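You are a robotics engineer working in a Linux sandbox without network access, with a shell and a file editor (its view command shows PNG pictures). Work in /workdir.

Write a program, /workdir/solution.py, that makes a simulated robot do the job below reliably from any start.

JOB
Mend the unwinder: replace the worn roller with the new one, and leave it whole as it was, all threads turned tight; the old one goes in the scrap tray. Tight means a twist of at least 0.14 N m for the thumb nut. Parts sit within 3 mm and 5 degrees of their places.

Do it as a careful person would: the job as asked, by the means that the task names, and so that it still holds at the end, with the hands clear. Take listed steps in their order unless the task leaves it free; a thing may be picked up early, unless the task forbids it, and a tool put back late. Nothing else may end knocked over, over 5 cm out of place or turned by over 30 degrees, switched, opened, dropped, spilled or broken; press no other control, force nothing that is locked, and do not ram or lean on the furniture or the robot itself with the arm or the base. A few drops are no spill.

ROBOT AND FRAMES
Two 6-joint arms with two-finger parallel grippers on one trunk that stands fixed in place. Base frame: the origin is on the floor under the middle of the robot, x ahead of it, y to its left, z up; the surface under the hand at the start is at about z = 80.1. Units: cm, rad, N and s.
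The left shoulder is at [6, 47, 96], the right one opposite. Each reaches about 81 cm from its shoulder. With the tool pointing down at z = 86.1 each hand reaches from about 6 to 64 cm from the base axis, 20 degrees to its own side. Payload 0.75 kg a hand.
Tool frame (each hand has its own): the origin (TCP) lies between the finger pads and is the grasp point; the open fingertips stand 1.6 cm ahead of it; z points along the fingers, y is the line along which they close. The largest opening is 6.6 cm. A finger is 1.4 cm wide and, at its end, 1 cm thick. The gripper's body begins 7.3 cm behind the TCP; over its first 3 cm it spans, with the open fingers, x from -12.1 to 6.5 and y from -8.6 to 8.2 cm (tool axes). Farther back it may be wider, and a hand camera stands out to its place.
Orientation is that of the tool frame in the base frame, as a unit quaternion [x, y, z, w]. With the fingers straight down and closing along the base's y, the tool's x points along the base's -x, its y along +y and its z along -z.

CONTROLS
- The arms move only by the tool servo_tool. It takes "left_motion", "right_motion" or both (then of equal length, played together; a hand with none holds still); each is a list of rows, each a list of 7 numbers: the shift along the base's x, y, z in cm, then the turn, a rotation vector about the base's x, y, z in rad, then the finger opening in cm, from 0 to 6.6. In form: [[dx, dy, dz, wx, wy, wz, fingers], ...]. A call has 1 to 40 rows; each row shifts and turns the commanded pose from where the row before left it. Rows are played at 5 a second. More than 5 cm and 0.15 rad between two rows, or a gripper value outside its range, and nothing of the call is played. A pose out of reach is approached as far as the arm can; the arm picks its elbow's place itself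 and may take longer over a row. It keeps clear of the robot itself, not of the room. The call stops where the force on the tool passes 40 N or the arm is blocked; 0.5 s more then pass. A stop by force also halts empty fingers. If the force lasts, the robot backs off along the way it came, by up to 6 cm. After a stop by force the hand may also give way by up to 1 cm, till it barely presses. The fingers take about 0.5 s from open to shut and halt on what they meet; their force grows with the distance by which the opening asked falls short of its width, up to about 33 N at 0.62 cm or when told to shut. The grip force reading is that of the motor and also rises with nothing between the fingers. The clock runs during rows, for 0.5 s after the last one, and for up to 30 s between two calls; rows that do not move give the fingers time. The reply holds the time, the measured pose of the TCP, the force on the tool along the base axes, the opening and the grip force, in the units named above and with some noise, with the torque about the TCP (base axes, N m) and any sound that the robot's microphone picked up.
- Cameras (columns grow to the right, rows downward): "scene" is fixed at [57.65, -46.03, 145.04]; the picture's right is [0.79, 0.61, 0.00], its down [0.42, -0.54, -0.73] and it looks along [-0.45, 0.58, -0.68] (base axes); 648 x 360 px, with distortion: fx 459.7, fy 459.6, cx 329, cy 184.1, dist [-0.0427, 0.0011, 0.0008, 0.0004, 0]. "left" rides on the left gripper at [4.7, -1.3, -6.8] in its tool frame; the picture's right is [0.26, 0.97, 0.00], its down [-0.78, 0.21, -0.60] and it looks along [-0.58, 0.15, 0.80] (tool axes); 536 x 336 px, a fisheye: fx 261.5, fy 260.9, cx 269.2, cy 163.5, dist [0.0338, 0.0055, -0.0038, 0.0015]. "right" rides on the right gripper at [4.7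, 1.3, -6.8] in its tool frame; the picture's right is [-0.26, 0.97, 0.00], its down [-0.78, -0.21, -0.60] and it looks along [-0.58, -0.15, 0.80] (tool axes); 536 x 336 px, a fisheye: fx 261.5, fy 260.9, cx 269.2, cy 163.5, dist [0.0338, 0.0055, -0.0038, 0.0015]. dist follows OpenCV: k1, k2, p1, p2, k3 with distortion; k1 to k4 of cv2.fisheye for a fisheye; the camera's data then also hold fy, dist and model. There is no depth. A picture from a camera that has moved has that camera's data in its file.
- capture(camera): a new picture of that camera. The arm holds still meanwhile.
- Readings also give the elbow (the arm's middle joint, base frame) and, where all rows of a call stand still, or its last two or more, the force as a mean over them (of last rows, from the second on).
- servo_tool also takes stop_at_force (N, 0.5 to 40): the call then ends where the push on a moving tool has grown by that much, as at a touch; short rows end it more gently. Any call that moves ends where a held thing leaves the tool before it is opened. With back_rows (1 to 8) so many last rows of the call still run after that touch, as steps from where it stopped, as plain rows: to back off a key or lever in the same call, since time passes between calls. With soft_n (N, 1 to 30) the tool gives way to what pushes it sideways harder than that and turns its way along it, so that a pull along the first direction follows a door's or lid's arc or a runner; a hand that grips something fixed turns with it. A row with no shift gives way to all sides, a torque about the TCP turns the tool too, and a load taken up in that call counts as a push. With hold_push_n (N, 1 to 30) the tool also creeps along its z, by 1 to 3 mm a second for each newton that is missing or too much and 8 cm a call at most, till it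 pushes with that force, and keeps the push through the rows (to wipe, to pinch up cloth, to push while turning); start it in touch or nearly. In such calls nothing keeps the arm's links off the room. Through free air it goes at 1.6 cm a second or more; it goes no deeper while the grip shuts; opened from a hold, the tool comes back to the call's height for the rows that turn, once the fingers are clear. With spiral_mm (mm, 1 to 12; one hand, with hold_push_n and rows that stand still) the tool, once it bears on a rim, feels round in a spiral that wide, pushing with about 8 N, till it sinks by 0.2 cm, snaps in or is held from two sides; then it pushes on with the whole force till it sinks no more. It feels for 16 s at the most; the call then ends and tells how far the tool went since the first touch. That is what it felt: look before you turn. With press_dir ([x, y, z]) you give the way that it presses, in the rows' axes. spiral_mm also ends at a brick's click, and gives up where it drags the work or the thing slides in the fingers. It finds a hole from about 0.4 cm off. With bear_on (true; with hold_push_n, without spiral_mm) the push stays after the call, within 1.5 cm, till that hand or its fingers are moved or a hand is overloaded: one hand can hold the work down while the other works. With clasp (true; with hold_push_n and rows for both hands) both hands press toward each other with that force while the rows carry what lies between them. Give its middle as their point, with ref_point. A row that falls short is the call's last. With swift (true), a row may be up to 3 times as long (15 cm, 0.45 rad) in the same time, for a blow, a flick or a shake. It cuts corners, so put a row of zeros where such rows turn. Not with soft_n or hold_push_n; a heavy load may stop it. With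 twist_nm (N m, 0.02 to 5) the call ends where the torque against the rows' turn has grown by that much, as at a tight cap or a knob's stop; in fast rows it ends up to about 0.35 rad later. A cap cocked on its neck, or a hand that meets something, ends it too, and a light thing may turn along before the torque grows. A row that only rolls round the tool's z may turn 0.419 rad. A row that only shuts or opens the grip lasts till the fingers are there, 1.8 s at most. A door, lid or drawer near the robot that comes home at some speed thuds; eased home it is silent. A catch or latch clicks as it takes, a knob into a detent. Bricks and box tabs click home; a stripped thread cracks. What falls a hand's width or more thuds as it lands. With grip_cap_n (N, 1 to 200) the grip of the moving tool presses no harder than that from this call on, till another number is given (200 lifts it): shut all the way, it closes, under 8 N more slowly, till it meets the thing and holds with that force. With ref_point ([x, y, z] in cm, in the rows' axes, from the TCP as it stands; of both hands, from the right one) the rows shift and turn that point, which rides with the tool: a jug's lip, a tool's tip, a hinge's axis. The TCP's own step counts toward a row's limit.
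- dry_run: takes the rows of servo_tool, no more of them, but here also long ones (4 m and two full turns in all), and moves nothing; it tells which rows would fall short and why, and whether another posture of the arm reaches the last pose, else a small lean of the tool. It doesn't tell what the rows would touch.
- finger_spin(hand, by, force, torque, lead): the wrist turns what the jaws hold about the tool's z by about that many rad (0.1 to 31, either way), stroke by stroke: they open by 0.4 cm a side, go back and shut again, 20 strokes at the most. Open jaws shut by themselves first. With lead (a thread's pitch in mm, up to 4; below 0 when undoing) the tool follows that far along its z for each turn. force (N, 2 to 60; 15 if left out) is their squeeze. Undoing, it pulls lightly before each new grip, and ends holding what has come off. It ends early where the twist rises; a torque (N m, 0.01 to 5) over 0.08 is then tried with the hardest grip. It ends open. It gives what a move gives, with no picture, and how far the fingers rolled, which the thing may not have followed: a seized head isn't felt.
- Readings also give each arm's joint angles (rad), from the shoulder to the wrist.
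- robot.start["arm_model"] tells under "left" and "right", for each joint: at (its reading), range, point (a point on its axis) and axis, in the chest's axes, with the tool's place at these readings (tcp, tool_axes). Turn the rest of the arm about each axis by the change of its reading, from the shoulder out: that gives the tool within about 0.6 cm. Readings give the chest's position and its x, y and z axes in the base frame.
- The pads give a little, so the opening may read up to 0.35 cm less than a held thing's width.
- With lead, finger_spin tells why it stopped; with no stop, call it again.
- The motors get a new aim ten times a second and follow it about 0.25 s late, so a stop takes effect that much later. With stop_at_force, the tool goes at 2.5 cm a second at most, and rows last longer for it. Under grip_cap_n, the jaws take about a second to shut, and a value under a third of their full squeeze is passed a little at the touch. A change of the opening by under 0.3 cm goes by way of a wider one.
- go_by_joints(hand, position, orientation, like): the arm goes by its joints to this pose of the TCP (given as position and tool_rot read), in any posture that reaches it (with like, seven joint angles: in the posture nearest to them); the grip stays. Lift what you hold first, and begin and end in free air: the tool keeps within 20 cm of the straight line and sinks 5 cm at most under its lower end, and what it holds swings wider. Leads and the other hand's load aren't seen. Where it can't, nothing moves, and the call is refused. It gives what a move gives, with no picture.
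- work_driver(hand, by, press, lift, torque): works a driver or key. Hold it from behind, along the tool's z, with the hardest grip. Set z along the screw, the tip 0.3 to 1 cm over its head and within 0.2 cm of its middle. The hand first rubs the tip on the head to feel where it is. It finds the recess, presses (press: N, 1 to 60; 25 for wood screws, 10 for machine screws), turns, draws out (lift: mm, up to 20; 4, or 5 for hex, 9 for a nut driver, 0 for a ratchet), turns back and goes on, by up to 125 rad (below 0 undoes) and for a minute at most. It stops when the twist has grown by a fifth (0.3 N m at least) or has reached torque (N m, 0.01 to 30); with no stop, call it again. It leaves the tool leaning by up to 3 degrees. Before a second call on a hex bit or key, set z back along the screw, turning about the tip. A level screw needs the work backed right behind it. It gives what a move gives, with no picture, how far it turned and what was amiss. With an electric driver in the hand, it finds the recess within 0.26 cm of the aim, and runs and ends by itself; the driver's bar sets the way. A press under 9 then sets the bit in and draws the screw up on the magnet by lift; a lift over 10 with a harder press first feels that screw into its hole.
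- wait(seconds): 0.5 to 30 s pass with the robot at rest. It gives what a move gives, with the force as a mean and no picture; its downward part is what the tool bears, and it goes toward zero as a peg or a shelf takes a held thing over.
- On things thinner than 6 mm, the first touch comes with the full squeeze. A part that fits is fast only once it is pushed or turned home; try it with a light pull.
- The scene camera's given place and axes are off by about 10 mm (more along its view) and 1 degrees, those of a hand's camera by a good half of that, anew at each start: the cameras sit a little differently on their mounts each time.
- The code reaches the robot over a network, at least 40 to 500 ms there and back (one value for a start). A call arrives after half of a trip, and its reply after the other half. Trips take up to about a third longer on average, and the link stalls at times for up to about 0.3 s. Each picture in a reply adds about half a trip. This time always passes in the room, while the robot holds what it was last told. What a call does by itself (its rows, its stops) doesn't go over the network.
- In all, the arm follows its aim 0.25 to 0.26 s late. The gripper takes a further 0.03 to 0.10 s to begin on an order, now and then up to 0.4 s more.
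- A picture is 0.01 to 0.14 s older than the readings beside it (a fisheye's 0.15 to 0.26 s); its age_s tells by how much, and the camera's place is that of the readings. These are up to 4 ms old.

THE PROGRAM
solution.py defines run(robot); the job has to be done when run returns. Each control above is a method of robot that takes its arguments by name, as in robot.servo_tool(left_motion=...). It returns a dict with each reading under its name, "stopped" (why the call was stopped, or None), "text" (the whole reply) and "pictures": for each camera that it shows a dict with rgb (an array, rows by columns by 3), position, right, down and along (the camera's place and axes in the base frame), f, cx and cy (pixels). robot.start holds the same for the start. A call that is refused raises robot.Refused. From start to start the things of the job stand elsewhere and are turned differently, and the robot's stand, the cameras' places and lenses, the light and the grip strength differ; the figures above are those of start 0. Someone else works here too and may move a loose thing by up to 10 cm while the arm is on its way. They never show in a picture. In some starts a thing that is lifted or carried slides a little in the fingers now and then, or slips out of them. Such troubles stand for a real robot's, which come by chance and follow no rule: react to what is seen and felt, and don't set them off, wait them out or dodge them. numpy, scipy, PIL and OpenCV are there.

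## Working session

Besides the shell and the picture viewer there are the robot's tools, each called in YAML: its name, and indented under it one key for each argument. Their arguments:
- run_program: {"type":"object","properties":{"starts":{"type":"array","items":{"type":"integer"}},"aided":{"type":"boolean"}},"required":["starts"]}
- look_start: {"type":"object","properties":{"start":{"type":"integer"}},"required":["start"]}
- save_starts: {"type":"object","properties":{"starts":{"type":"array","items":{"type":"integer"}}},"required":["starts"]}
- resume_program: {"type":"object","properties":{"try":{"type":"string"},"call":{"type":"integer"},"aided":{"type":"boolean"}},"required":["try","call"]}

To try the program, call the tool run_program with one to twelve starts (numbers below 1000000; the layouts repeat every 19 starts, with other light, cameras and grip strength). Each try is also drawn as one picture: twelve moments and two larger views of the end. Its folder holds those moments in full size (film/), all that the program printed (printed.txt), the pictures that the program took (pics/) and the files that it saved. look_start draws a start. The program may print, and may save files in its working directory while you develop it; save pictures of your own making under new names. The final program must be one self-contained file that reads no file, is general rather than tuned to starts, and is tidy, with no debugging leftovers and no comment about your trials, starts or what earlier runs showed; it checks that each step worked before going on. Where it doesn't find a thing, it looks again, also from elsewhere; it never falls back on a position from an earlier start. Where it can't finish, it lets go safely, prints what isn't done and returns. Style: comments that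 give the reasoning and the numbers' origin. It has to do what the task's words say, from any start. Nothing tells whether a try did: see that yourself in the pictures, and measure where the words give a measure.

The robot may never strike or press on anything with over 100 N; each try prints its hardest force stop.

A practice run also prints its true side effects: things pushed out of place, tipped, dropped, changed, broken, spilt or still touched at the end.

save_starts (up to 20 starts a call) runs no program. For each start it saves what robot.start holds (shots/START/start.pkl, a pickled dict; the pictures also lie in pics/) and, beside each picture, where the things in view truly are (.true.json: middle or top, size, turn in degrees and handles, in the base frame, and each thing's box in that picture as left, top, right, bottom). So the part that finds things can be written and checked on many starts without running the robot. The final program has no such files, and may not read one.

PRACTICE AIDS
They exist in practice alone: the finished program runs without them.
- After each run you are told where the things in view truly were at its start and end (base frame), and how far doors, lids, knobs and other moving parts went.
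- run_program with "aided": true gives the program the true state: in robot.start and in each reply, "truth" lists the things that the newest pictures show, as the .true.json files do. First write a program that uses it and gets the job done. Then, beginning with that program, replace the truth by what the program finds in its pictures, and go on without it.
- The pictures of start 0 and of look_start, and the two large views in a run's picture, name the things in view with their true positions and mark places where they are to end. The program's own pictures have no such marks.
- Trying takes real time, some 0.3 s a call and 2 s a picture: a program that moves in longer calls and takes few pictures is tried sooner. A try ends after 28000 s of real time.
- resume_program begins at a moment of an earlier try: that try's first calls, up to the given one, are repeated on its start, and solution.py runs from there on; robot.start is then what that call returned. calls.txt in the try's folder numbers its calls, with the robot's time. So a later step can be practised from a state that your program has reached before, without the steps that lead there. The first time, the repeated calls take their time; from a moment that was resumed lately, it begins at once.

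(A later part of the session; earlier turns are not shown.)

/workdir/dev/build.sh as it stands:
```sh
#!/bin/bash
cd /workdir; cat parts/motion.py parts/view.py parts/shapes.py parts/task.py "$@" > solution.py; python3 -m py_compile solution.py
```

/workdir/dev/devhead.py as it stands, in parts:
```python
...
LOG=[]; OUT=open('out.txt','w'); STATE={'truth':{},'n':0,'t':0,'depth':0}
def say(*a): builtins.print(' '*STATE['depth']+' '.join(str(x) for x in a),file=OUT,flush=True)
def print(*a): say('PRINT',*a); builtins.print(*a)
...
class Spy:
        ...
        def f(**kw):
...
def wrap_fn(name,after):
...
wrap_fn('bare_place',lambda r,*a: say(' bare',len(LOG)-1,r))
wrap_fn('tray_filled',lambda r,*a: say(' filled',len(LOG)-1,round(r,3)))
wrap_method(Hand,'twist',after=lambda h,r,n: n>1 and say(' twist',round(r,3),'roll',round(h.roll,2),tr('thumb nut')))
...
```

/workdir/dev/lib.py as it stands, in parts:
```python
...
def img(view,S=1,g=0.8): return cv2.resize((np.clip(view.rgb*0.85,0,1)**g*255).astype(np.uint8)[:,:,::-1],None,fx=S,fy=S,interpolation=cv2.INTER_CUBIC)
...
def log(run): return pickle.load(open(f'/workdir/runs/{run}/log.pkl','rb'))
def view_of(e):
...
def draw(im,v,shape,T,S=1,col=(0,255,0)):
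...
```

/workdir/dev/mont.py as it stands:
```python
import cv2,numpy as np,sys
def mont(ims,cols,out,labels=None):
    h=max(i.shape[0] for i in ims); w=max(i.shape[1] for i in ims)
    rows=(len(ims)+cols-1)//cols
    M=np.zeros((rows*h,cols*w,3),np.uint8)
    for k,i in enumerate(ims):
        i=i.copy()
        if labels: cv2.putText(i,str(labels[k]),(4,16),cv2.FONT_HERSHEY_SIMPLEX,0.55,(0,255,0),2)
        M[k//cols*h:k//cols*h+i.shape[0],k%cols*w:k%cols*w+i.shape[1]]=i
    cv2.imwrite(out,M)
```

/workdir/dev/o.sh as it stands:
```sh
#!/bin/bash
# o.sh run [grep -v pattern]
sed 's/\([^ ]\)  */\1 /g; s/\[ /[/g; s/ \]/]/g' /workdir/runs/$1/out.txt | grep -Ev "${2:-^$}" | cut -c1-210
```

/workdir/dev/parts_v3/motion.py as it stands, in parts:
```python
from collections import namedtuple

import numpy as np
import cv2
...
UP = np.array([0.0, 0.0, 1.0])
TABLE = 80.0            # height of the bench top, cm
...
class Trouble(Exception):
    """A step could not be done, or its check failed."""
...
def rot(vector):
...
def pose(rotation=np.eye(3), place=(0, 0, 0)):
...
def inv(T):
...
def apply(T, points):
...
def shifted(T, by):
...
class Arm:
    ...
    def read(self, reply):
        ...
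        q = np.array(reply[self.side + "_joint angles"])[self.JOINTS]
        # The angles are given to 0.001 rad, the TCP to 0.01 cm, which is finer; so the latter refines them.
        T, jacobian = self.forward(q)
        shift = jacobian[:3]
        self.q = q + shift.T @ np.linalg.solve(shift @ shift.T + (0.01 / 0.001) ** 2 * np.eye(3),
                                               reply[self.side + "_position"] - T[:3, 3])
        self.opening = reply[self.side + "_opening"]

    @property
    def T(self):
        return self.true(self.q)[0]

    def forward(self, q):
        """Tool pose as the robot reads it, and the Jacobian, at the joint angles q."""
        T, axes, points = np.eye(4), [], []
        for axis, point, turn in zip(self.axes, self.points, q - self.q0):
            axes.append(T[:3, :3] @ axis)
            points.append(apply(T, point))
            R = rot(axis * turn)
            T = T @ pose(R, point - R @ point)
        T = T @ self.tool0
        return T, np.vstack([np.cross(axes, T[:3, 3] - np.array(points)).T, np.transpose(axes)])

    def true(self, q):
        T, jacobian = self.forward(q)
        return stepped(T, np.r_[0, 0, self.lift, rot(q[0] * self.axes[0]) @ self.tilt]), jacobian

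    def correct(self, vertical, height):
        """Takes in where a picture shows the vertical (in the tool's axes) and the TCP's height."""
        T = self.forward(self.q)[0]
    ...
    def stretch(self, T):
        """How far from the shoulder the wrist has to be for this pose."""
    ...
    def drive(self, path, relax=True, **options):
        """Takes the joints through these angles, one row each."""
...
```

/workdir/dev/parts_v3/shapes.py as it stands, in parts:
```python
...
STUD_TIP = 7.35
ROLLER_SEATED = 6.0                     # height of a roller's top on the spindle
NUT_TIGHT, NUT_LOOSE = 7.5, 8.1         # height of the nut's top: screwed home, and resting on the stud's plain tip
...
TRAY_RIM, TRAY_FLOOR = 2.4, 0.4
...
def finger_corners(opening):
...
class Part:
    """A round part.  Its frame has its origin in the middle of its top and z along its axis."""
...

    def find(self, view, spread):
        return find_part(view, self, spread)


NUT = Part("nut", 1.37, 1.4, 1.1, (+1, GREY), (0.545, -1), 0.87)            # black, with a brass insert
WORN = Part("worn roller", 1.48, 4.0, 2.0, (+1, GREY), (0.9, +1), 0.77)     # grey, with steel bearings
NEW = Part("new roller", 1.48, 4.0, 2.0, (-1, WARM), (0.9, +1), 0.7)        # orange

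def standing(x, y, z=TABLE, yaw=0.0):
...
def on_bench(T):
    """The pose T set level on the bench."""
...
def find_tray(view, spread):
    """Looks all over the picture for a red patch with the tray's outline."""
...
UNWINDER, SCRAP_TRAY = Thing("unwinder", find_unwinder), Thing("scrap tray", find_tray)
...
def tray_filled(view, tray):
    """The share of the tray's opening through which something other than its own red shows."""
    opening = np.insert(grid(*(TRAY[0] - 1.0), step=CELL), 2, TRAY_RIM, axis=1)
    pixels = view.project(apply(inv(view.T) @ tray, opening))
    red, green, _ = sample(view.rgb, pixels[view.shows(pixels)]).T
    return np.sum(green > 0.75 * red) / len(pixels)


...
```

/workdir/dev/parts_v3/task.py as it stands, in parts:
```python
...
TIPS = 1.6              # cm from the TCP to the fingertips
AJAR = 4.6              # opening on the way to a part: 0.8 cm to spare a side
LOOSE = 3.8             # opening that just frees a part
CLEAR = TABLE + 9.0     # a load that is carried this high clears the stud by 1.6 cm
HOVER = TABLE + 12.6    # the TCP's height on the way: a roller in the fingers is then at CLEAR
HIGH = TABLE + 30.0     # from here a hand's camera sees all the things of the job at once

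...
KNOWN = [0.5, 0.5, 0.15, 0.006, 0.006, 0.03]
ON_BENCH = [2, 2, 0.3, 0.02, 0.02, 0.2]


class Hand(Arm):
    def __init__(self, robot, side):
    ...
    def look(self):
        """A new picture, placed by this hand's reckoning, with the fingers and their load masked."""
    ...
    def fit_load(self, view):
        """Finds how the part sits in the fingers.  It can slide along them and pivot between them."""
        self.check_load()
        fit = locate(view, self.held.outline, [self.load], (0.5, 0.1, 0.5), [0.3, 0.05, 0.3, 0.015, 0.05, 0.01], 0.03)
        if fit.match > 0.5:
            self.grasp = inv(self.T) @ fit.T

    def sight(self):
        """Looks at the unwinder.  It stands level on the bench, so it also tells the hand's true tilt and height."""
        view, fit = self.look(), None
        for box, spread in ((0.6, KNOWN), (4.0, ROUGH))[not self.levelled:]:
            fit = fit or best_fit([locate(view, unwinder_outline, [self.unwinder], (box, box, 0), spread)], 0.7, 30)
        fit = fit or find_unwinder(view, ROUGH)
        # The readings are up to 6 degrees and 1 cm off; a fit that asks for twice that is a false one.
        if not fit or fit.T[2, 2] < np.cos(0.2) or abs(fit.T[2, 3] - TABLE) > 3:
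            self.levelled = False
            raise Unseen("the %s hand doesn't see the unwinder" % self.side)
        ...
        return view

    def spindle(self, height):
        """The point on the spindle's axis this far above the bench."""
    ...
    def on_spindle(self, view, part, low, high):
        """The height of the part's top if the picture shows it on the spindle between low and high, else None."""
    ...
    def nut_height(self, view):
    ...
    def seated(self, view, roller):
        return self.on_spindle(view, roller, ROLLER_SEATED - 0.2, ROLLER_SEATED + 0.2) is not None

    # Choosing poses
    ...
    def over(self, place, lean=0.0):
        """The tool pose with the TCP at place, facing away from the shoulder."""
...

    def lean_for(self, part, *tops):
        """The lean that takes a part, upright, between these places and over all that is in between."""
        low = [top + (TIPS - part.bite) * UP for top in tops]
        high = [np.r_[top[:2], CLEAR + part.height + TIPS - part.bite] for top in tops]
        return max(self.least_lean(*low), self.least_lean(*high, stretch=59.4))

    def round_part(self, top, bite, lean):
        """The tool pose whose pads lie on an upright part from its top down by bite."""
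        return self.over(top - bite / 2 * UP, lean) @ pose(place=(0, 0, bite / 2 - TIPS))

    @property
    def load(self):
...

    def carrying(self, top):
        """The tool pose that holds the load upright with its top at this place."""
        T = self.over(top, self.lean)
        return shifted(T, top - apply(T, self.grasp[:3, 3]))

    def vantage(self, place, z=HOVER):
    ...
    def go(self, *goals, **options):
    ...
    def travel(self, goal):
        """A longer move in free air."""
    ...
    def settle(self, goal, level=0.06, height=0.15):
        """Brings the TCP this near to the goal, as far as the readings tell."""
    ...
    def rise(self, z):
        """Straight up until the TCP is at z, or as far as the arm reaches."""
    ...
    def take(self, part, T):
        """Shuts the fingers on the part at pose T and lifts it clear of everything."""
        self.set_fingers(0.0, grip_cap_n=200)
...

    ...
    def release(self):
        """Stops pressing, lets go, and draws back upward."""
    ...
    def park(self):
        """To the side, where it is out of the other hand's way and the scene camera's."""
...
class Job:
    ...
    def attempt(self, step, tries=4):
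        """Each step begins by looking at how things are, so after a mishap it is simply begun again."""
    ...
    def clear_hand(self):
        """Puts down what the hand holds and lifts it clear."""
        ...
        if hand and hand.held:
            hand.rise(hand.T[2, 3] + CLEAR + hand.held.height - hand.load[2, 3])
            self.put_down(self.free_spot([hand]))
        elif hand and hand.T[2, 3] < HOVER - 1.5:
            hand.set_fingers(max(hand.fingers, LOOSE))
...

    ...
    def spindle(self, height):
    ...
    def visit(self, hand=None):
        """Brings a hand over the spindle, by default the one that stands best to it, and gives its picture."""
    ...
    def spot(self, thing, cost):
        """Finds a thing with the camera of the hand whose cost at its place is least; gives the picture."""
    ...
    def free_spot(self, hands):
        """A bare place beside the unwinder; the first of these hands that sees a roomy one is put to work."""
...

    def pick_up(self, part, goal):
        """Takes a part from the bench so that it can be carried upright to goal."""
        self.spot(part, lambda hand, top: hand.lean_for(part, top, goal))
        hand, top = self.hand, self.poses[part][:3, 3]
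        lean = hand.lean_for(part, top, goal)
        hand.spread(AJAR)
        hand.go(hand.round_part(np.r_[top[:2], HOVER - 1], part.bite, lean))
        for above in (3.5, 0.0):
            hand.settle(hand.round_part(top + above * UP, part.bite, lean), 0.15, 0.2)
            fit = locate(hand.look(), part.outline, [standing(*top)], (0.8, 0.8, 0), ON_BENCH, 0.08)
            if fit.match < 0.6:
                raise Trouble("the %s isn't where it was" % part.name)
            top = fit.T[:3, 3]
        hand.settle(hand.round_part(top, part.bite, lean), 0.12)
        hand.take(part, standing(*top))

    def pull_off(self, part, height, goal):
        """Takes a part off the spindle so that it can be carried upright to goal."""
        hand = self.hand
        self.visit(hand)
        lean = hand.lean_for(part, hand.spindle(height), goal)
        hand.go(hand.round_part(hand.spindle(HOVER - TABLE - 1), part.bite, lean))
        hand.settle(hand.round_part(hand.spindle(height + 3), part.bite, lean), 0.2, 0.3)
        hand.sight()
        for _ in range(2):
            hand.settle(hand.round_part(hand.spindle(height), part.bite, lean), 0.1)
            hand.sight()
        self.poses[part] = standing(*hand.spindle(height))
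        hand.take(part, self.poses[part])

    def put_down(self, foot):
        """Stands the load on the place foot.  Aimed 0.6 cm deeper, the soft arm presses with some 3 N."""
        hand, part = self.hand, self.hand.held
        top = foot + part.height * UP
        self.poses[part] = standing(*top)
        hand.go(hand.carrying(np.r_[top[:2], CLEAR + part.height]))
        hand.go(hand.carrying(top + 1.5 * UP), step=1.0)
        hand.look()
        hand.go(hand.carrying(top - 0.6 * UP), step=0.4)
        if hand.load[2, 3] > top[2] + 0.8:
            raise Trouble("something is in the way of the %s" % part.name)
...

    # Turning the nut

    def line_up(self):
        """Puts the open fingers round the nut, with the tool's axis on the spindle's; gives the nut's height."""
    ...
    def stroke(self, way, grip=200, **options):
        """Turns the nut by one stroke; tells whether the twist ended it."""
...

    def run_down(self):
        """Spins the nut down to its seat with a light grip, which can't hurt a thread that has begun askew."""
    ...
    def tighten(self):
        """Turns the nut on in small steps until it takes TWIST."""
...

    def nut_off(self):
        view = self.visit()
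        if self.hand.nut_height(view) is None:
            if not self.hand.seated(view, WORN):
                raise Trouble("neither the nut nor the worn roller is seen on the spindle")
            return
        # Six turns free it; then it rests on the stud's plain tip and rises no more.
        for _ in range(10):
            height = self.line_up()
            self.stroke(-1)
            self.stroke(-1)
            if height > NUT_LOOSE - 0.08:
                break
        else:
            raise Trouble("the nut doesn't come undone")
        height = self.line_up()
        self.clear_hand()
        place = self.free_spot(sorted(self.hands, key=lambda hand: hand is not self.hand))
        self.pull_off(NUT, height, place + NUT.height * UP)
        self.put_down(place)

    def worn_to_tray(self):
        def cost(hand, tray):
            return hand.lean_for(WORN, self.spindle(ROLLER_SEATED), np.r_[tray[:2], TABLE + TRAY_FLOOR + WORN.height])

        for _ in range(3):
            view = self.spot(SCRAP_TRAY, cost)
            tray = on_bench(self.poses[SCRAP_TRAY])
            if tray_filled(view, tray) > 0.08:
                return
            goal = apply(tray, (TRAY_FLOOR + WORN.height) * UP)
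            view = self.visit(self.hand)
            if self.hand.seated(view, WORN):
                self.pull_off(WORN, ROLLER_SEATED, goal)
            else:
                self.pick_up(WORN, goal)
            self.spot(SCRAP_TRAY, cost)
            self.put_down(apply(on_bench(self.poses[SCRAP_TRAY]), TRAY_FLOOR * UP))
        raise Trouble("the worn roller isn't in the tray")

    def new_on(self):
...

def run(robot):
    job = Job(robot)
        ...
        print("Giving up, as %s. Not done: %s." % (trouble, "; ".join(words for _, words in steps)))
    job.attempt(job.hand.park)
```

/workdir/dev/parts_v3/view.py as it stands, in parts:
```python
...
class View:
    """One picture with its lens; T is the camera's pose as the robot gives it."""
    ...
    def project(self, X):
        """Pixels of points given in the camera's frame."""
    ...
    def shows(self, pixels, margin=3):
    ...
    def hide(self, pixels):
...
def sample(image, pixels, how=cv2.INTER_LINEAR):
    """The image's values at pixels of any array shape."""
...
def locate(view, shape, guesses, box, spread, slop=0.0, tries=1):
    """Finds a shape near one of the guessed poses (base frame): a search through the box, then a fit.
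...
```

View /workdir/view/a.png

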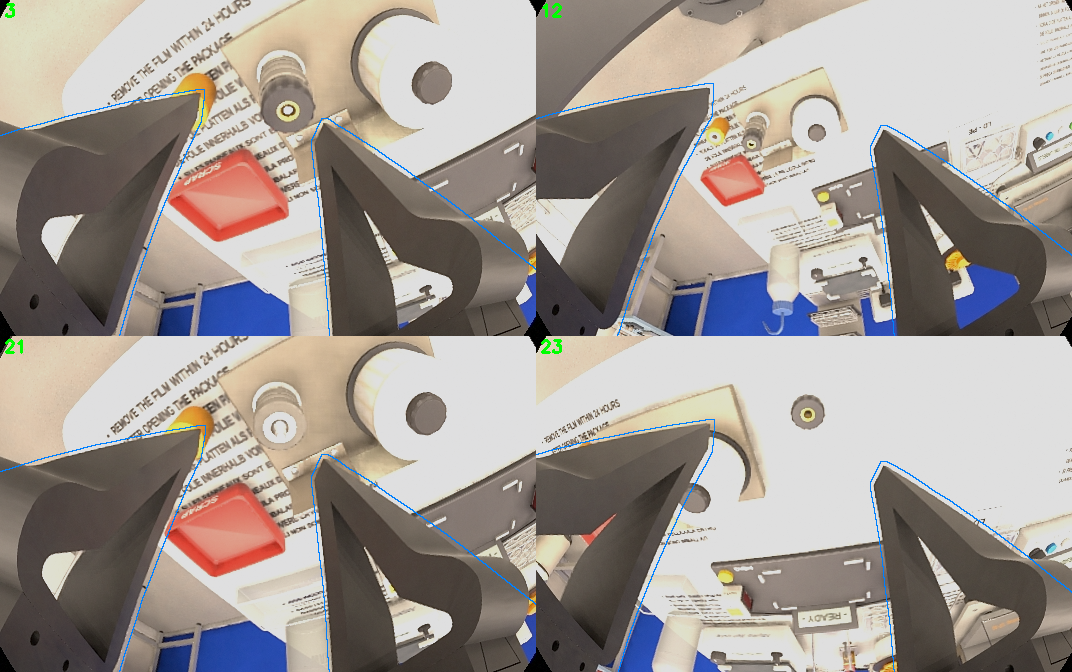

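```bash
cd /workdir; grep -l '\*\* moved' runs/*/out.txt; for r in 019_start2; do dev/o.sh $r | grep -B6 -A4 '\*\* moved new' | head -40 | cut -c1-160; done; grep -h '\*\* moved' runs/0{18,19,20}*/out.txt | grep -v 'unwinder' | cut -c1-140 | head -30
```

```text
runs/019_start2/out.txt
runs/020_start64/out.txt
 > visit right n 155 t 267.3
  sight 32 n 158 r (0.97, 128) [44.3 -3.45] tilt [3.6 -0.4] lift 0.37 tcp [-1.1 -0.99 12.56] st 57.4 
  on_spindle new roller None (0.03, 78) ([38.3, -13.7, 82.0], 30.0, 0)
 > pick_up new roller [44.3 -3.45 91.35] n 158 t 272.4
  > spot new roller n 158 t 272.4
   spotted 34 r [38.92 -14.23 83.97] ([38.3, -13.7, 82.0], 30.0, 0)
     ** moved new roller [38.3, -13.7, 82.0] -> [39.1, -10.9, 82.0] tilt 0 call 165
PRINT the new roller isn't where it was; trying again
> new_on n 168 t 294.1
 > visit right n 168 t 294.1
  sight 36 n 171 r (0.97, 126) [44.3 -3.46] tilt [3.6 -0.2] lift 0.46 tcp [-1.01 -1.05 12.47] st 57.4 
     ** moved new roller [38.3, -13.7, 82.0] -> [39.1, -10.9, 82.0] tilt 0 call 165
     ** moved worn roller [34.1, -8.4, 84.0] -> [34.3, -8.2, 85.5] tilt 8 call 122
     ** moved worn roller [34.3, -8.2, 85.5] -> [34.7, 8.1, 85.3] tilt 7 call 123
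     ** moved worn roller [34.7, 8.1, 85.3] -> [34.2, 7.9, 84.0] tilt 1 call 124
   ** moved worn roller [34.2, 7.9, 84.0] -> [34.0, 8.6, 84.7] tilt 4 call 125
    ** moved worn roller [33.4, 9.4, 86.6] -> [29.5, 9.0, 86.3] tilt 10 call 130
    ** moved worn roller [29.5, 9.3, 86.4] -> [26.4, 9.2, 86.3] tilt 11 call 133
    ** moved worn roller [26.5, 9.4, 86.6] -> [23.9, 9.1, 86.7] tilt 14 call 136
    ** moved worn roller [23.9, 9.3, 86.8] -> [22.0, 9.1, 87.0] tilt 15 call 139
```

```bash
cd /workdir; cat > dev/t2.py <<'E'
import sys,re
exec(open('/workdir/dev/lib.py').read())
P={p.name:p for p in (NUT,WORN,NEW)}
def fingers_only(e):
    h=Hand.__new__(Hand); v=View(e['pic']); v.T=e['T']@inv(e['mount']); share = np.linspace(0, 1, 12)[:, None]
    for near, far, inner, outer in finger_corners(e['opening']):
        outside = v.project(apply(e['mount'], near + 1.9 * share * (outer - near)))
        inside = v.project(apply(e['mount'], far + 1.3 * share * (inner - far)))
        beyond = outside[-1] + 30 * (outside[-1] - outside[-3])
        v.hide(np.r_[outside, [beyond, [beyond[0], 900], [inside[-1, 0], 900]], inside[::-1]])
    return v
def wide(v,part,T,grasp):
    spread=[0.5, 0.05, 1.0, 0.015, 0.08, 0.01]
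    pad=np.array([0.4,0,1.0])
    g=[T@pose(place=pad)@pose(rot([0,a,0]))@pose(place=-pad)@grasp@pose(place=(0,0,-0.3*part.bite)) for a in np.arange(-0.9,0.91,0.1)]
    return locate(v,part.outline,g,(0.7,0,0.8*part.bite),spread,0.03,tries=4)
ims=[];lab=[]
for run in sys.argv[1:]:
    L=log(run)
    for i,e in enumerate(L):
        if not e.get('held'): continue
        part=P[e['held']]; v=fingers_only(e); t0=time.time()
        a=locate(v,part.outline,[e['T']@e['grasp']],(0.5, 0.1, 0.5), [0.3, 0.05, 0.3, 0.015, 0.05, 0.01], 0.03)
        b=wide(v,part,e['T'],e['grasp']); t=e['truth']['thumb nut' if part is NUT else part.name]
        d=lambda f: f"{f.match:.2f}*{f.count} {apply(inv(e['T']),f.T[:3,3])[[0,2]]} tilt {np.degrees(np.arccos(f.T[2,2])):.0f}"
        far=np.linalg.norm(a.T[:3,3]-b.T[:3,3])>0.25 or np.linalg.norm(a.T[:3,2]-b.T[:3,2])>0.06
        if far or a.match<0.7:
            print(run[-2:],i,part.name[:4],'local',d(a),'| wide',d(b),'| true',t['tilt'],'*' if b.match*b.count>a.match*a.count else '')
            if far:
                im=img(v); draw(im,v,part.outline,b.T); ims.append(im[20:240,170:370]); lab.append(f'{run[-2:]}:{i}')
print(time.time()-t0)
mont(ims[:24],8,'/workdir/view/a.png',lab)
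E
export OMP_NUM_THREADS=1; python3 dev/t2.py $(cd runs; ls -d 020_* 019_*)
```

```text
t2 28 worn local 0.78*58 [-0.03 -0.5 ] tilt 1 | wide 0.43*63 [0.76 0.81] tilt 17 | true 0 
31 28 worn local 0.80*60 [-0.38 -0.35] tilt 0 | wide 0.49*41 [-0.43  0.51] tilt 29 | true 0 
31 30 worn local 0.29*62 [-0.03 -0.05] tilt 1 | wide 0.57*40 [-0.97  0.31] tilt 43 | true 1 *
31 31 worn local 0.83*60 [-0.38 -0.35] tilt 0 | wide 0.29*66 [0.68 0.94] tilt 22 | true 1 
31 33 worn local 0.77*60 [-0.36 -0.38] tilt 0 | wide 0.36*67 [0.88 0.75] tilt 27 | true 1 
31 34 worn local 0.92*60 [-0.4  -0.32] tilt 1 | wide 0.60*40 [-0.21  0.39] tilt 25 | true 1 
38 26 worn local 0.77*57 [ 0.08 -0.58] tilt 1 | wide 0.59*37 [-1.63  0.04] tilt 50 | true 0 
60 28 worn local 0.72*58 [-0.01 -0.39] tilt 0 | wide 0.50*56 [ 0.17 -0.7 ] tilt 4 | true 0 
62 17 nut local 0.90*51 [0.01 0.52] tilt 1 | wide 0.92*52 [-0.14  0.81] tilt 4 | true 0 *
64 18 nut local 0.88*50 [-0.02  0.68] tilt 1 | wide 0.90*52 [-0.15  0.93] tilt 4 | true 0 *
66 28 worn local 0.74*57 [-0.02 -0.42] tilt 0 | wide 0.49*68 [0.49 1.53] tilt 17 | true 0 
66 30 worn local 0.67*57 [ 0.06 -0.26] tilt 2 | wide 0.68*57 [ 0.04 -0.22] tilt 2 | true 2 *
70 18 nut local 0.76*50 [0.09 0.28] tilt 1 | wide 0.76*50 [0.02 0.36] tilt 4 | true 0 
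70 28 worn local 0.86*57 [ 0.01 -0.4 ] tilt 1 | wide 0.44*63 [-1.3  -0.26] tilt 28 | true 1 
73 29 worn local 0.62*56 [-0.11 -0.64] tilt 1 | wide 0.62*56 [-0.11 -0.63] tilt 1 | true 0 
74 28 worn local 0.67*57 [-0.09 -0.54] tilt 0 | wide 0.68*57 [-0.09 -0.53] tilt 0 | true 0 *
75 35 worn local 0.40*60 [-0.78 -0.86] tilt 1 | wide 0.83*63 [0.21 0.97] tilt 15 | true 18 *
75 36 worn local 0.29*58 [-0.79 -0.92] tilt 2 | wide 0.90*63 [0.18 0.99] tilt 13 | true 17 *
75 37 worn local 0.43*61 [-0.58 -0.56] tilt 1 | wide 0.94*65 [0.2  1.12] tilt 6 | true 9 *
75 38 worn local 0.42*60 [-0.51 -0.72] tilt 1 | wide 0.83*65 [0.22 1.  ] tilt 2 | true 4 *
75 39 worn local 0.43*60 [-0.52 -0.59] tilt 0 | wide 0.91*65 [0.08 1.12] tilt 9 | true 6 *
75 40 worn local 0.32*59 [-0.78 -0.63] tilt 3 | wide 0.53*68 [0.68 1.43] tilt 7 | true 8 *
75 41 worn local 0.42*60 [-0.11 -0.85] tilt 4 | wide 0.91*43 [0.35 1.5 ] tilt 27 | true 22 *
75 42 worn local 0.17*60 [-0.4  -0.82] tilt 1 | wide 0.73*41 [-0.21  0.75] tilt 25 | true 30 *
75 43 worn local 0.32*59 [-0.43 -0.54] tilt 1 | wide 0.90*41 [0.5  1.33] tilt 45 | true 48 *
75 44 worn local 0.15*60 [-0.62 -0.85] tilt 1 | wide 0.61*38 [-0.05  1.03] tilt 52 | true 55 *
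0.42157506942749023
```

View /workdir/view/a.png

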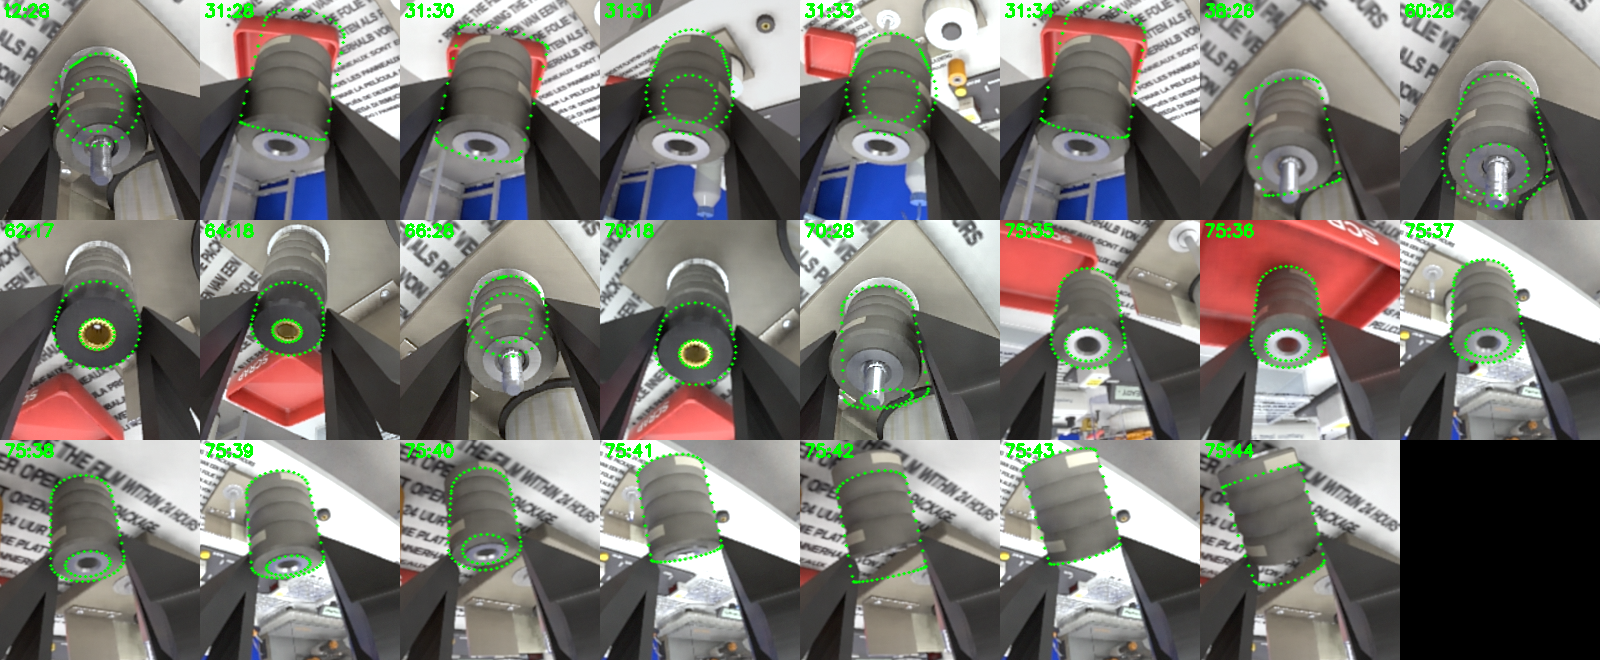

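```bash
cd /workdir; python3 - <<'E'
import re
def sub(path, pairs):
    s=open(path).read()
    for a,b in pairs:
        assert s.count(a)==1,(s.count(a),a)
        s=s.replace(a,b)
    open(path,'w').write(s)

sub('parts/shapes.py',[
('WORN = Part("worn roller", 1.48, 4.0, 2.0,','WORN = Part("worn roller", 1.48, 4.0, 3.0,'),
('NEW = Part("new roller", 1.48, 4.0, 2.0,','NEW = Part("new roller", 1.48, 4.0, 3.0,'),
('''    """The share of the tray's opening through which something other than its own red shows."""''',
 '''    """Whether something grey shows in the tray.  A roller fills 17 % of its opening; glare is grey too, but not dark."""'''),
('''    return np.sum(green > 0.75 * red) / len(pixels)
''','''    return np.sum((green > 0.7 * red) & (red < 0.85 * np.percentile(red, 75))) > 0.06 * len(pixels)


def is_orange(view, part, T):
    """Tells the rollers apart: green is over twice blue on the new one, and about equal on the worn one."""
    hull = view.project(apply(inv(view.T) @ T, part.hull()))
    _, green, blue = sample(view.rgb, (hull + hull.mean(0)) / 2 + (hull - hull.mean(0)) / 4).T
    return np.median(green - 1.5 * blue) > 0
'''),
])
s=open('parts/shapes.py').read()
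s=s.replace("(hull + hull.mean(0)) / 2 + (hull - hull.mean(0)) / 4","0.8 * hull + 0.2 * hull.mean(0)")
open('parts/shapes.py','w').write(s)

sub('parts/task.py',[
('''CLEAR = TABLE + 9.0     # a load that is carried this high clears the stud by 1.6 cm
HOVER = TABLE + 12.6    # the TCP's height on the way: a roller in the fingers is then at CLEAR''',
'''CLEAR = TABLE + 9.5     # a load that is carried this high clears the stud even if it slides by 2 cm
HOVER = TABLE + 12.6    # the TCP's height on the way: any load is then above CLEAR'''),
('''        fit = locate(view, self.held.outline, [self.load], (0.5, 0.1, 0.5), [0.3, 0.05, 0.3, 0.015, 0.05, 0.01], 0.03)
        if fit.match > 0.5:
            self.grasp = inv(self.T) @ fit.T
''','''        part, fits = self.held, []
        pads = pose(place=(0.4, 0, 1.0))
        pivoted = [self.T @ pads @ pose(rot([0, angle, 0])) @ inv(pads) @ self.grasp @ pose(place=-0.3 * part.bite * UP)
                   for angle in np.arange(-0.9, 0.91, 0.1)]
        # Ever wider searches; the wider one is, the better its match has to be to count.
        for guesses, box, spread, least in (([self.load], (0, 0, 0), IN_HAND, 0.5),
                                            ([self.load], (0.5, 0.1, 0.5), IN_HAND, 0.5),
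                                            (pivoted, (0.7, 0, 0.8 * part.bite), SLIPPED, 0.65)):
            fit = locate(view, part.outline, guesses, box, spread, 0.03, tries=4)
            if fit.match > least:
                fits.append(fit)
            if fit.match > 0.8:
                break
        if fits:
            self.grasp = inv(self.T) @ max(fits, key=lambda fit: fit.match).T
'''),
('''ON_BENCH = [2, 2, 0.3, 0.02, 0.02, 0.2]
''','''ON_BENCH = [2, 2, 0.3, 0.02, 0.02, 0.2]
IN_HAND = [0.3, 0.05, 0.3, 0.015, 0.05, 0.01]
SLIPPED = [0.5, 0.05, 1.0, 0.015, 0.08, 0.01]
'''),
('''(box, box, 0), spread)], 0.7, 30)''','''(box, box, 0), spread)], 0.62, 30)'''),
('''        return self.on_spindle(view, roller, ROLLER_SEATED - 0.2, ROLLER_SEATED + 0.2) is not None
''','''        return (self.on_spindle(view, roller, ROLLER_SEATED - 0.2, ROLLER_SEATED + 0.2) is not None
                and is_orange(view, roller, standing(*self.spindle(ROLLER_SEATED))) == (roller is NEW))
'''),
('''    def lean_for(self, part, *tops):
        """The lean that takes a part, upright, between these places and over all that is in between."""
        low = [top + (TIPS - part.bite) * UP for top in tops]
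        high = [np.r_[top[:2], CLEAR + part.height + TIPS - part.bite] for top in tops]
''','''    def lean_for(self, part, *feet):
        """The lean that takes a part, upright, between these places and over all that is in between."""
        above = part.height - part.bite + TIPS
        low = [foot + above * UP for foot in feet]
        high = [np.r_[foot[:2], CLEAR + above] for foot in feet]
'''),
('''    def round_part(self, top, bite, lean):
        """The tool pose whose pads lie on an upright part from its top down by bite."""
        return self.over(top - bite / 2 * UP, lean) @ pose(place=(0, 0, bite / 2 - TIPS))
''','''    def round_part(self, part, foot, lean):
        """The tool pose whose pads lie on an upright part from its top down by its bite."""
        return self.over(foot + (part.height - part.bite / 2) * UP, lean) @ pose(place=(0, 0, part.bite / 2 - TIPS))
'''),
('''    def carrying(self, top):
        """The tool pose that holds the load upright with its top at this place."""
        T = self.over(top, self.lean)
        return shifted(T, top - apply(T, self.grasp[:3, 3]))
''','''    @property
    def foot(self):
        return self.held.foot(self.load)

    def carrying(self, foot, slack=0.0):
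        """The tool pose that holds the load over a place: upright, or as nearly as it can within slack (rad)."""
        upright = np.clip(self.lean, *LEANS)
        for lean in np.arange(upright, min(upright + slack, LEANS[1]) + 0.01, 0.02):
            T = self.over(foot, lean)
            T = shifted(T, foot - self.held.foot(T @ self.grasp))
            if self.stretch(T) < self.REACH - 0.4:
                break
        return T
'''),
('''HIGH = TABLE + 30.0 ''','''LEANS = (-0.5, 1.0)     # beyond these leans the gripper's body comes down on the bench
HIGH = TABLE + 30.0 '''),
('''        """Shuts the fingers on the part at pose T and lifts it clear of everything."""''','''        """Shuts the fingers on the part at pose T."""'''),
('''        self.look()
        self.rise(self.T[2, 3] + CLEAR + part.height - self.load[2, 3])
''','''        self.look()

    def lift_load(self, z=CLEAR):
        self.rise(self.T[2, 3] + z - self.foot[2])
'''),
('''            hand.rise(hand.T[2, 3] + CLEAR + hand.held.height - hand.load[2, 3])
            self.put_down(self.free_spot([hand]))
''','''            hand.lift_load()
            self.put_down(self.free_spot([hand]))
'''),
])
s=open('parts/task.py').read()
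a=s.index('    def pick_up(self'); b=s.index('    # Turning the nut')
s=s[:a]+'''    def pick_up(self, part, goal):
        """Takes a part from the bench so that it can be carried upright to goal."""
        self.spot(part, lambda hand, place: hand.lean_for(part, np.r_[place[:2], TABLE], goal))
        if abs(self.poses[part][2, 2]) < 0.5:
            raise Trouble("the %s lies on its side" % part.name)
        hand, foot = self.hand, part.foot(self.poses[part])
        lean = hand.lean_for(part, foot, goal)
        hand.spread(AJAR)
        hand.go(hand.round_part(part, np.r_[foot[:2], CLEAR], lean))
        for above in (part.bite + 2.0, 0.0):
            hand.settle(hand.round_part(part, foot + above * UP, lean), 0.15, 0.2)
            fit = locate(hand.look(), part.outline, [part.on(foot)], (0.8, 0.8, 0), ON_BENCH, 0.08)
            if fit.match < 0.6:
                raise Trouble("the %s isn't where it was" % part.name)
            foot = part.foot(fit.T)
        hand.settle(hand.round_part(part, foot, lean), 0.12)
        hand.take(part, part.on(foot))
        hand.lift_load()

    def pull_off(self, part, height, goal):
        """Takes a part, whose top is at this height, off the spindle so that it can be carried upright to goal."""
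        hand, seat = self.hand, height - part.height
        self.visit(hand)
        lean = hand.lean_for(part, hand.spindle(seat), goal)
        hand.go(hand.round_part(part, hand.spindle(CLEAR - TABLE), lean))
        # The last look is from just above: farther down the fingers hide too much of the unwinder.
        for above in (1.5, 0.3):
            hand.settle(hand.round_part(part, hand.spindle(seat + part.bite + above), lean), 0.15, 0.2)
            hand.sight()
        hand.settle(hand.round_part(part, hand.spindle(seat), lean), 0.1)
        self.poses[part] = part.on(hand.spindle(seat))
        hand.take(part, self.poses[part])
        if part is NUT:
            self.try_lift()
        hand.lift_load()

    def try_lift(self):
        """The unwinder is light enough to come along with a nut that still holds, so a small lift comes first."""
        hand = self.hand
        angles, level = hand.q, hand.foot[2]
        hand.lift_load(level + 0.9)
        with suppress(Unseen):
            hand.sight()
            if hand.foot[2] > level + 0.35:
                return
        hand.drive([angles])
        hand.release()
        hand.levelled = False
        raise Trouble("the nut still holds on the thread")

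    def hold_over(self, foot):
        """Brings the load to just above the height of the tray's rim over a place, and gives the picture."""
        hand = self.hand
        hand.go(hand.carrying(np.r_[foot[:2], CLEAR], 1.0))
        hand.look()
        hand.go(hand.carrying(np.r_[foot[:2], TABLE + TRAY_RIM + 0.8], 1.0), step=1.0)
        return hand.look()

    def lower(self, foot):
        """Stands the load on the place foot.  Aimed 0.6 cm deeper, the soft arm presses with some 3 N."""
        hand, part = self.hand, self.hand.held
        self.poses[part] = part.on(foot)
        hand.go(hand.carrying(foot + UP, 1.0), step=1.0)
        hand.go(hand.carrying(foot - 0.6 * UP, 1.0), step=0.4)
        if hand.foot[2] > foot[2] + 0.8:
            hand.look()
        if hand.foot[2] > foot[2] + 0.8:
            raise Trouble("something is in the way of the %s" % part.name)
        hand.release()
        hand.rise(HOVER)

    def put_down(self, foot):
        self.hold_over(foot)
        self.lower(foot)

    def put_in_tray(self):
        for _ in range(3):
            self.spot(SCRAP_TRAY, None)
            tray = on_bench(self.poses[SCRAP_TRAY])
            fit = locate(self.hold_over(tray[:3, 3]), tray_outline, [tray], (1.5, 1.5, 0), KNOWN, 0.2)
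            if fit.match > 0.5:
                return self.lower(apply(on_bench(fit.T), TRAY_FLOOR * UP))
            self.hand.lift_load()
        raise Trouble("the scrap tray isn't under the hand")

    def put_on(self, height):
        """Lowers the load over the stud until its top is at this height."""
        hand, part = self.hand, self.hand.held
        seat = height - part.height
        hand.travel(hand.carrying(hand.spindle(CLEAR - TABLE)))
        hand.sight()
        for _ in range(4):
            for _ in range(4):
                hand.settle(hand.carrying(hand.spindle(STUD_TIP + 0.45)))
                hand.sight()
                if np.linalg.norm((apply(hand.load, -part.height * UP) - hand.spindle(0))[:2]) < 0.08:
                    break
            # A load that comes to rest on the tip is slid to the middle under light pressure.
            entered = max(seat, ROLLER_SEATED - 0.6)
            for _ in range(3):
                hand.go(hand.carrying(hand.spindle(entered - 0.4)), step=0.3)
                hand.sight()
                if hand.foot[2] - TABLE < entered + 0.3:
                    break
            else:
                hand.lift_load(TABLE + STUD_TIP + 0.6)
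                continue
            if entered > seat:
                hand.go(hand.carrying(hand.spindle(seat - 0.5)), step=0.5)
            hand.release()
            hand.rise(HOVER)
            return
        raise Trouble("the %s doesn't go onto the spindle" % part.name)

'''+s[b:]
a=s.index('    def nut_off(self'); b=s.index('def run(robot)')
s=s[:a]+'''    def nut_off(self):
        view = self.visit()
        if NUT in self.poses and self.hand.nut_height(view) is None:
            return
        height = self.undo()
        self.clear_hand()
        place = self.free_spot(sorted(self.hands, key=lambda hand: hand is not self.hand))
        self.pull_off(NUT, height, place)
        self.put_down(place)

    def worn_to_tray(self):
        def cost(hand, tray):
            return hand.lean_for(WORN, self.spindle(ROLLER_SEATED - WORN.height), np.r_[tray[:2], TABLE])

        for _ in range(3):
            view = self.spot(SCRAP_TRAY, cost)
            tray = on_bench(self.poses[SCRAP_TRAY])
            if WORN in self.poses and tray_filled(view, tray):
                return
            if WORN not in self.poses or self.hand.seated(self.visit(self.hand), WORN):
                self.pull_off(WORN, ROLLER_SEATED, tray[:3, 3])
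            else:
                self.pick_up(WORN, tray[:3, 3])
            self.put_in_tray()
        raise Trouble("the worn roller isn't in the tray")

    def new_on(self):
        for _ in range(3):
            view = self.visit(self.hand)
            if self.hand.seated(view, NEW):
                return
            self.pick_up(NEW, self.spindle(STUD_TIP))
            self.put_on(ROLLER_SEATED)
        raise Trouble("the new roller isn't seated")

    def nut_on(self):
        view = self.visit(self.hand)
        if self.hand.nut_height(view) is None:
            self.pick_up(NUT, self.spindle(STUD_TIP))
            self.put_on(NUT_LOOSE)
        self.visit()
        self.run_down()
        self.tighten()

    def retire(self):
        """Leaves the hands empty and clear.  A load with no better place is lowered where it is."""
        hand = self.hand
        with suppress(Trouble):
            self.clear_hand()
        if hand and hand.held:
            with suppress(Trouble):
                hand.go(shifted(hand.T, (TABLE - hand.foot[2]) * UP), step=0.4, stop_at_force=15)
            hand.release()
        with suppress(Trouble):
            self.clear_hand()
            for hand in self.hands:
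                hand.park()


'''+s[b:]
s=s.replace("    job.attempt(job.hand.park)","    job.retire()")
s=s.replace('''    def run_down(self):''','''    def undo(self):
        """Turns the nut back until it rests on the stud's plain tip; gives its height there."""
        height = self.line_up()
        for _ in range(12):
            self.stroke(-1)
            self.stroke(-1)
            # The pitch is 1 mm, so two strokes raise it by 0.11 cm as long as the thread holds.
            before, height = height, self.line_up()
            if height > NUT_LOOSE - 0.2 and height - before < 0.05:
                return height
        raise Trouble("the nut doesn't come undone")

    def run_down(self):''')
open('parts/task.py','w').write(s)

sub('parts/shapes.py',[('''    def find(self, view, spread):''','''    def foot(self, T):
        """The point under its middle at the height of its lowest point."""
        hull = apply(T, self.hull())
        return np.r_[hull[:, :2].mean(0), hull[:, 2].min()]

    def on(self, foot):
        """Its pose when it stands on this place."""
        return pose(place=foot + self.height * UP)

    def find(self, view, spread):''')])
sub('parts/motion.py',[('from collections import namedtuple\n','from collections import namedtuple\nfrom contextlib import suppress\n')])
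sub('dev/devhead.py',[("wrap_fn('tray_filled',lambda r,*a: say(' filled',len(LOG)-1,round(r,3)))","wrap_fn('tray_filled',lambda r,*a: say(' filled',len(LOG)-1,r))\nwrap_method(Job,'hold_over',after=lambda j,r,f: say(' over',f))\nwrap_method(Job,'lower',before=lambda j,f: say('lastfit',STATE['fit']))")])
E
cat > dev/t3.py <<'E'
import sys,re
exec(open('/workdir/dev/lib.py').read())
for run in sys.argv[1:]:
    L=log(run); txt=open(f'/workdir/runs/{run}/out.txt').read(); o=[]
    for m in re.finditer(r'spotted (\d+) .*\n *> put_down.*\n *look (\d+)',txt):
        f=find_tray(view_of(L[int(m[1])]),ON_BENCH)
        if not f: continue
        tray=on_bench(f.T); v=view_of(L[int(m[2])])
        for d in ([0,0,0],[1.2,0,0],[3,0,0],[0,-3,0],[-4,4,0]):
            g=locate(v,tray_outline,[shifted(tray,d)],(1.5,1.5,0),KNOWN,0.2); o.append(f'{g.match:.2f}*{g.count} {np.linalg.norm((g.T-tray)[:2,3]):.1f}')
    c=[]
    for m in re.finditer(r'sight (\d+) .*\n *on_spindle (new|worn) roller (\S+) \(([\d.]+)',txt):
        e=L[int(m[1])]; v=view_of(e); c.append(m[2][0]+m[4]+'-O'[int(is_orange(v,NEW,standing(*e['unw'][:2,3],86)))])
    print(run[-2:],' | '.join(o[:5]),*c)
E
export OMP_NUM_THREADS=1; python3 dev/t3.py $(cd runs; ls -d 020_* 019_*)
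```

```text
14 0.89*35 0.4 | 0.89*35 0.5 | 0.51*39 2.3 | 0.42*33 2.3 | 0.04*28 5.7 w0.86- n0.09- n1.0O
t2 0.78*36 0.5 | 0.84*38 0.7 | 0.55*40 3.0 | 0.23*26 2.9 | 0.27*22 5.8 w0.82- n0.03- n0.04- n0.97O
31  w0.99- w0.13- w0.28- w0.17-
38 0.82*39 0.1 | 0.84*38 0.1 | 0.58*45 2.0 | 0.42*36 3.1 | 0.00*39 5.7 w0.71- n0.05- n1.0O
60 0.85*33 0.3 | 0.85*33 0.3 | 0.48*44 2.8 | 0.22*32 3.0 | 0.10*31 5.6 w0.69- n0.04- n1.0O
61 0.96*28 0.6 | 0.96*28 0.6 | 0.91*32 2.1 | 0.23*26 3.0 | 0.00*26 5.7 w0.71- n0.09- n1.0O
62 0.81*32 0.5 | 0.81*32 0.5 | 0.31*32 3.0 | 0.45*31 2.0 | 0.06*35 5.7 w0.67- n0.06- n1.0O
64 
65  n0.55-
66 0.71*34 0.3 | 0.67*42 1.0 | 0.35*37 3.0 | 0.27*26 3.3 | 0.04*25 5.6 w0.78- n0.05- n1.0O
68 1.00*35 0.4 | 0.86*42 0.9 | 0.44*41 2.9 | 0.62*24 2.9 | 0.00*27 5.7 w0.72- n0.05- n1.0O
69 0.97*30 0.7 | 0.97*34 1.5 | 0.64*33 2.3 | 0.34*29 2.5 | 0.29*28 5.6 w0.62- n0.05- n1.0O
70 0.80*35 0.3 | 0.80*35 0.3 | 0.33*42 2.9 | 0.22*32 3.0 | 0.09*32 5.4 w0.81- n0.05- n1.0O
73 0.86*37 0.3 | 0.86*37 0.3 | 0.74*42 1.5 | 0.29*38 3.0 | 0.12*34 5.5 w0.65- n0.04- n0.97O
74 0.97*32 0.4 | 0.82*45 1.7 | 0.78*45 1.8 | 0.42*26 2.8 | 0.04*24 5.6 w0.73- n0.05- n0.97O
75 0.87*38 1.1 | 0.79*38 1.2 | 0.81*37 2.4 | 0.26*34 3.1 | 0.14*43 5.7 w0.67- w0.68-
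```

```bash
cd /workdir; python3 - <<'E'
s=open('parts/task.py').read()
a='''            fit = locate(self.hold_over(tray[:3, 3]), tray_outline, [tray], (1.5, 1.5, 0), KNOWN, 0.2)
            if fit.match > 0.5:
                return self.lower(apply(on_bench(fit.T), TRAY_FLOOR * UP))
'''
b='''            if locate(self.hold_over(tray[:3, 3]), tray_outline, [tray], (0.8, 0.8, 0), KNOWN, 0.2).match > 0.55:
                return self.lower(apply(tray, TRAY_FLOOR * UP))
'''
assert a in s
open('parts/task.py','w').write(s.replace(a,b))
E
dev/build.sh dev/devhead.py
```

```text
(no output)
```

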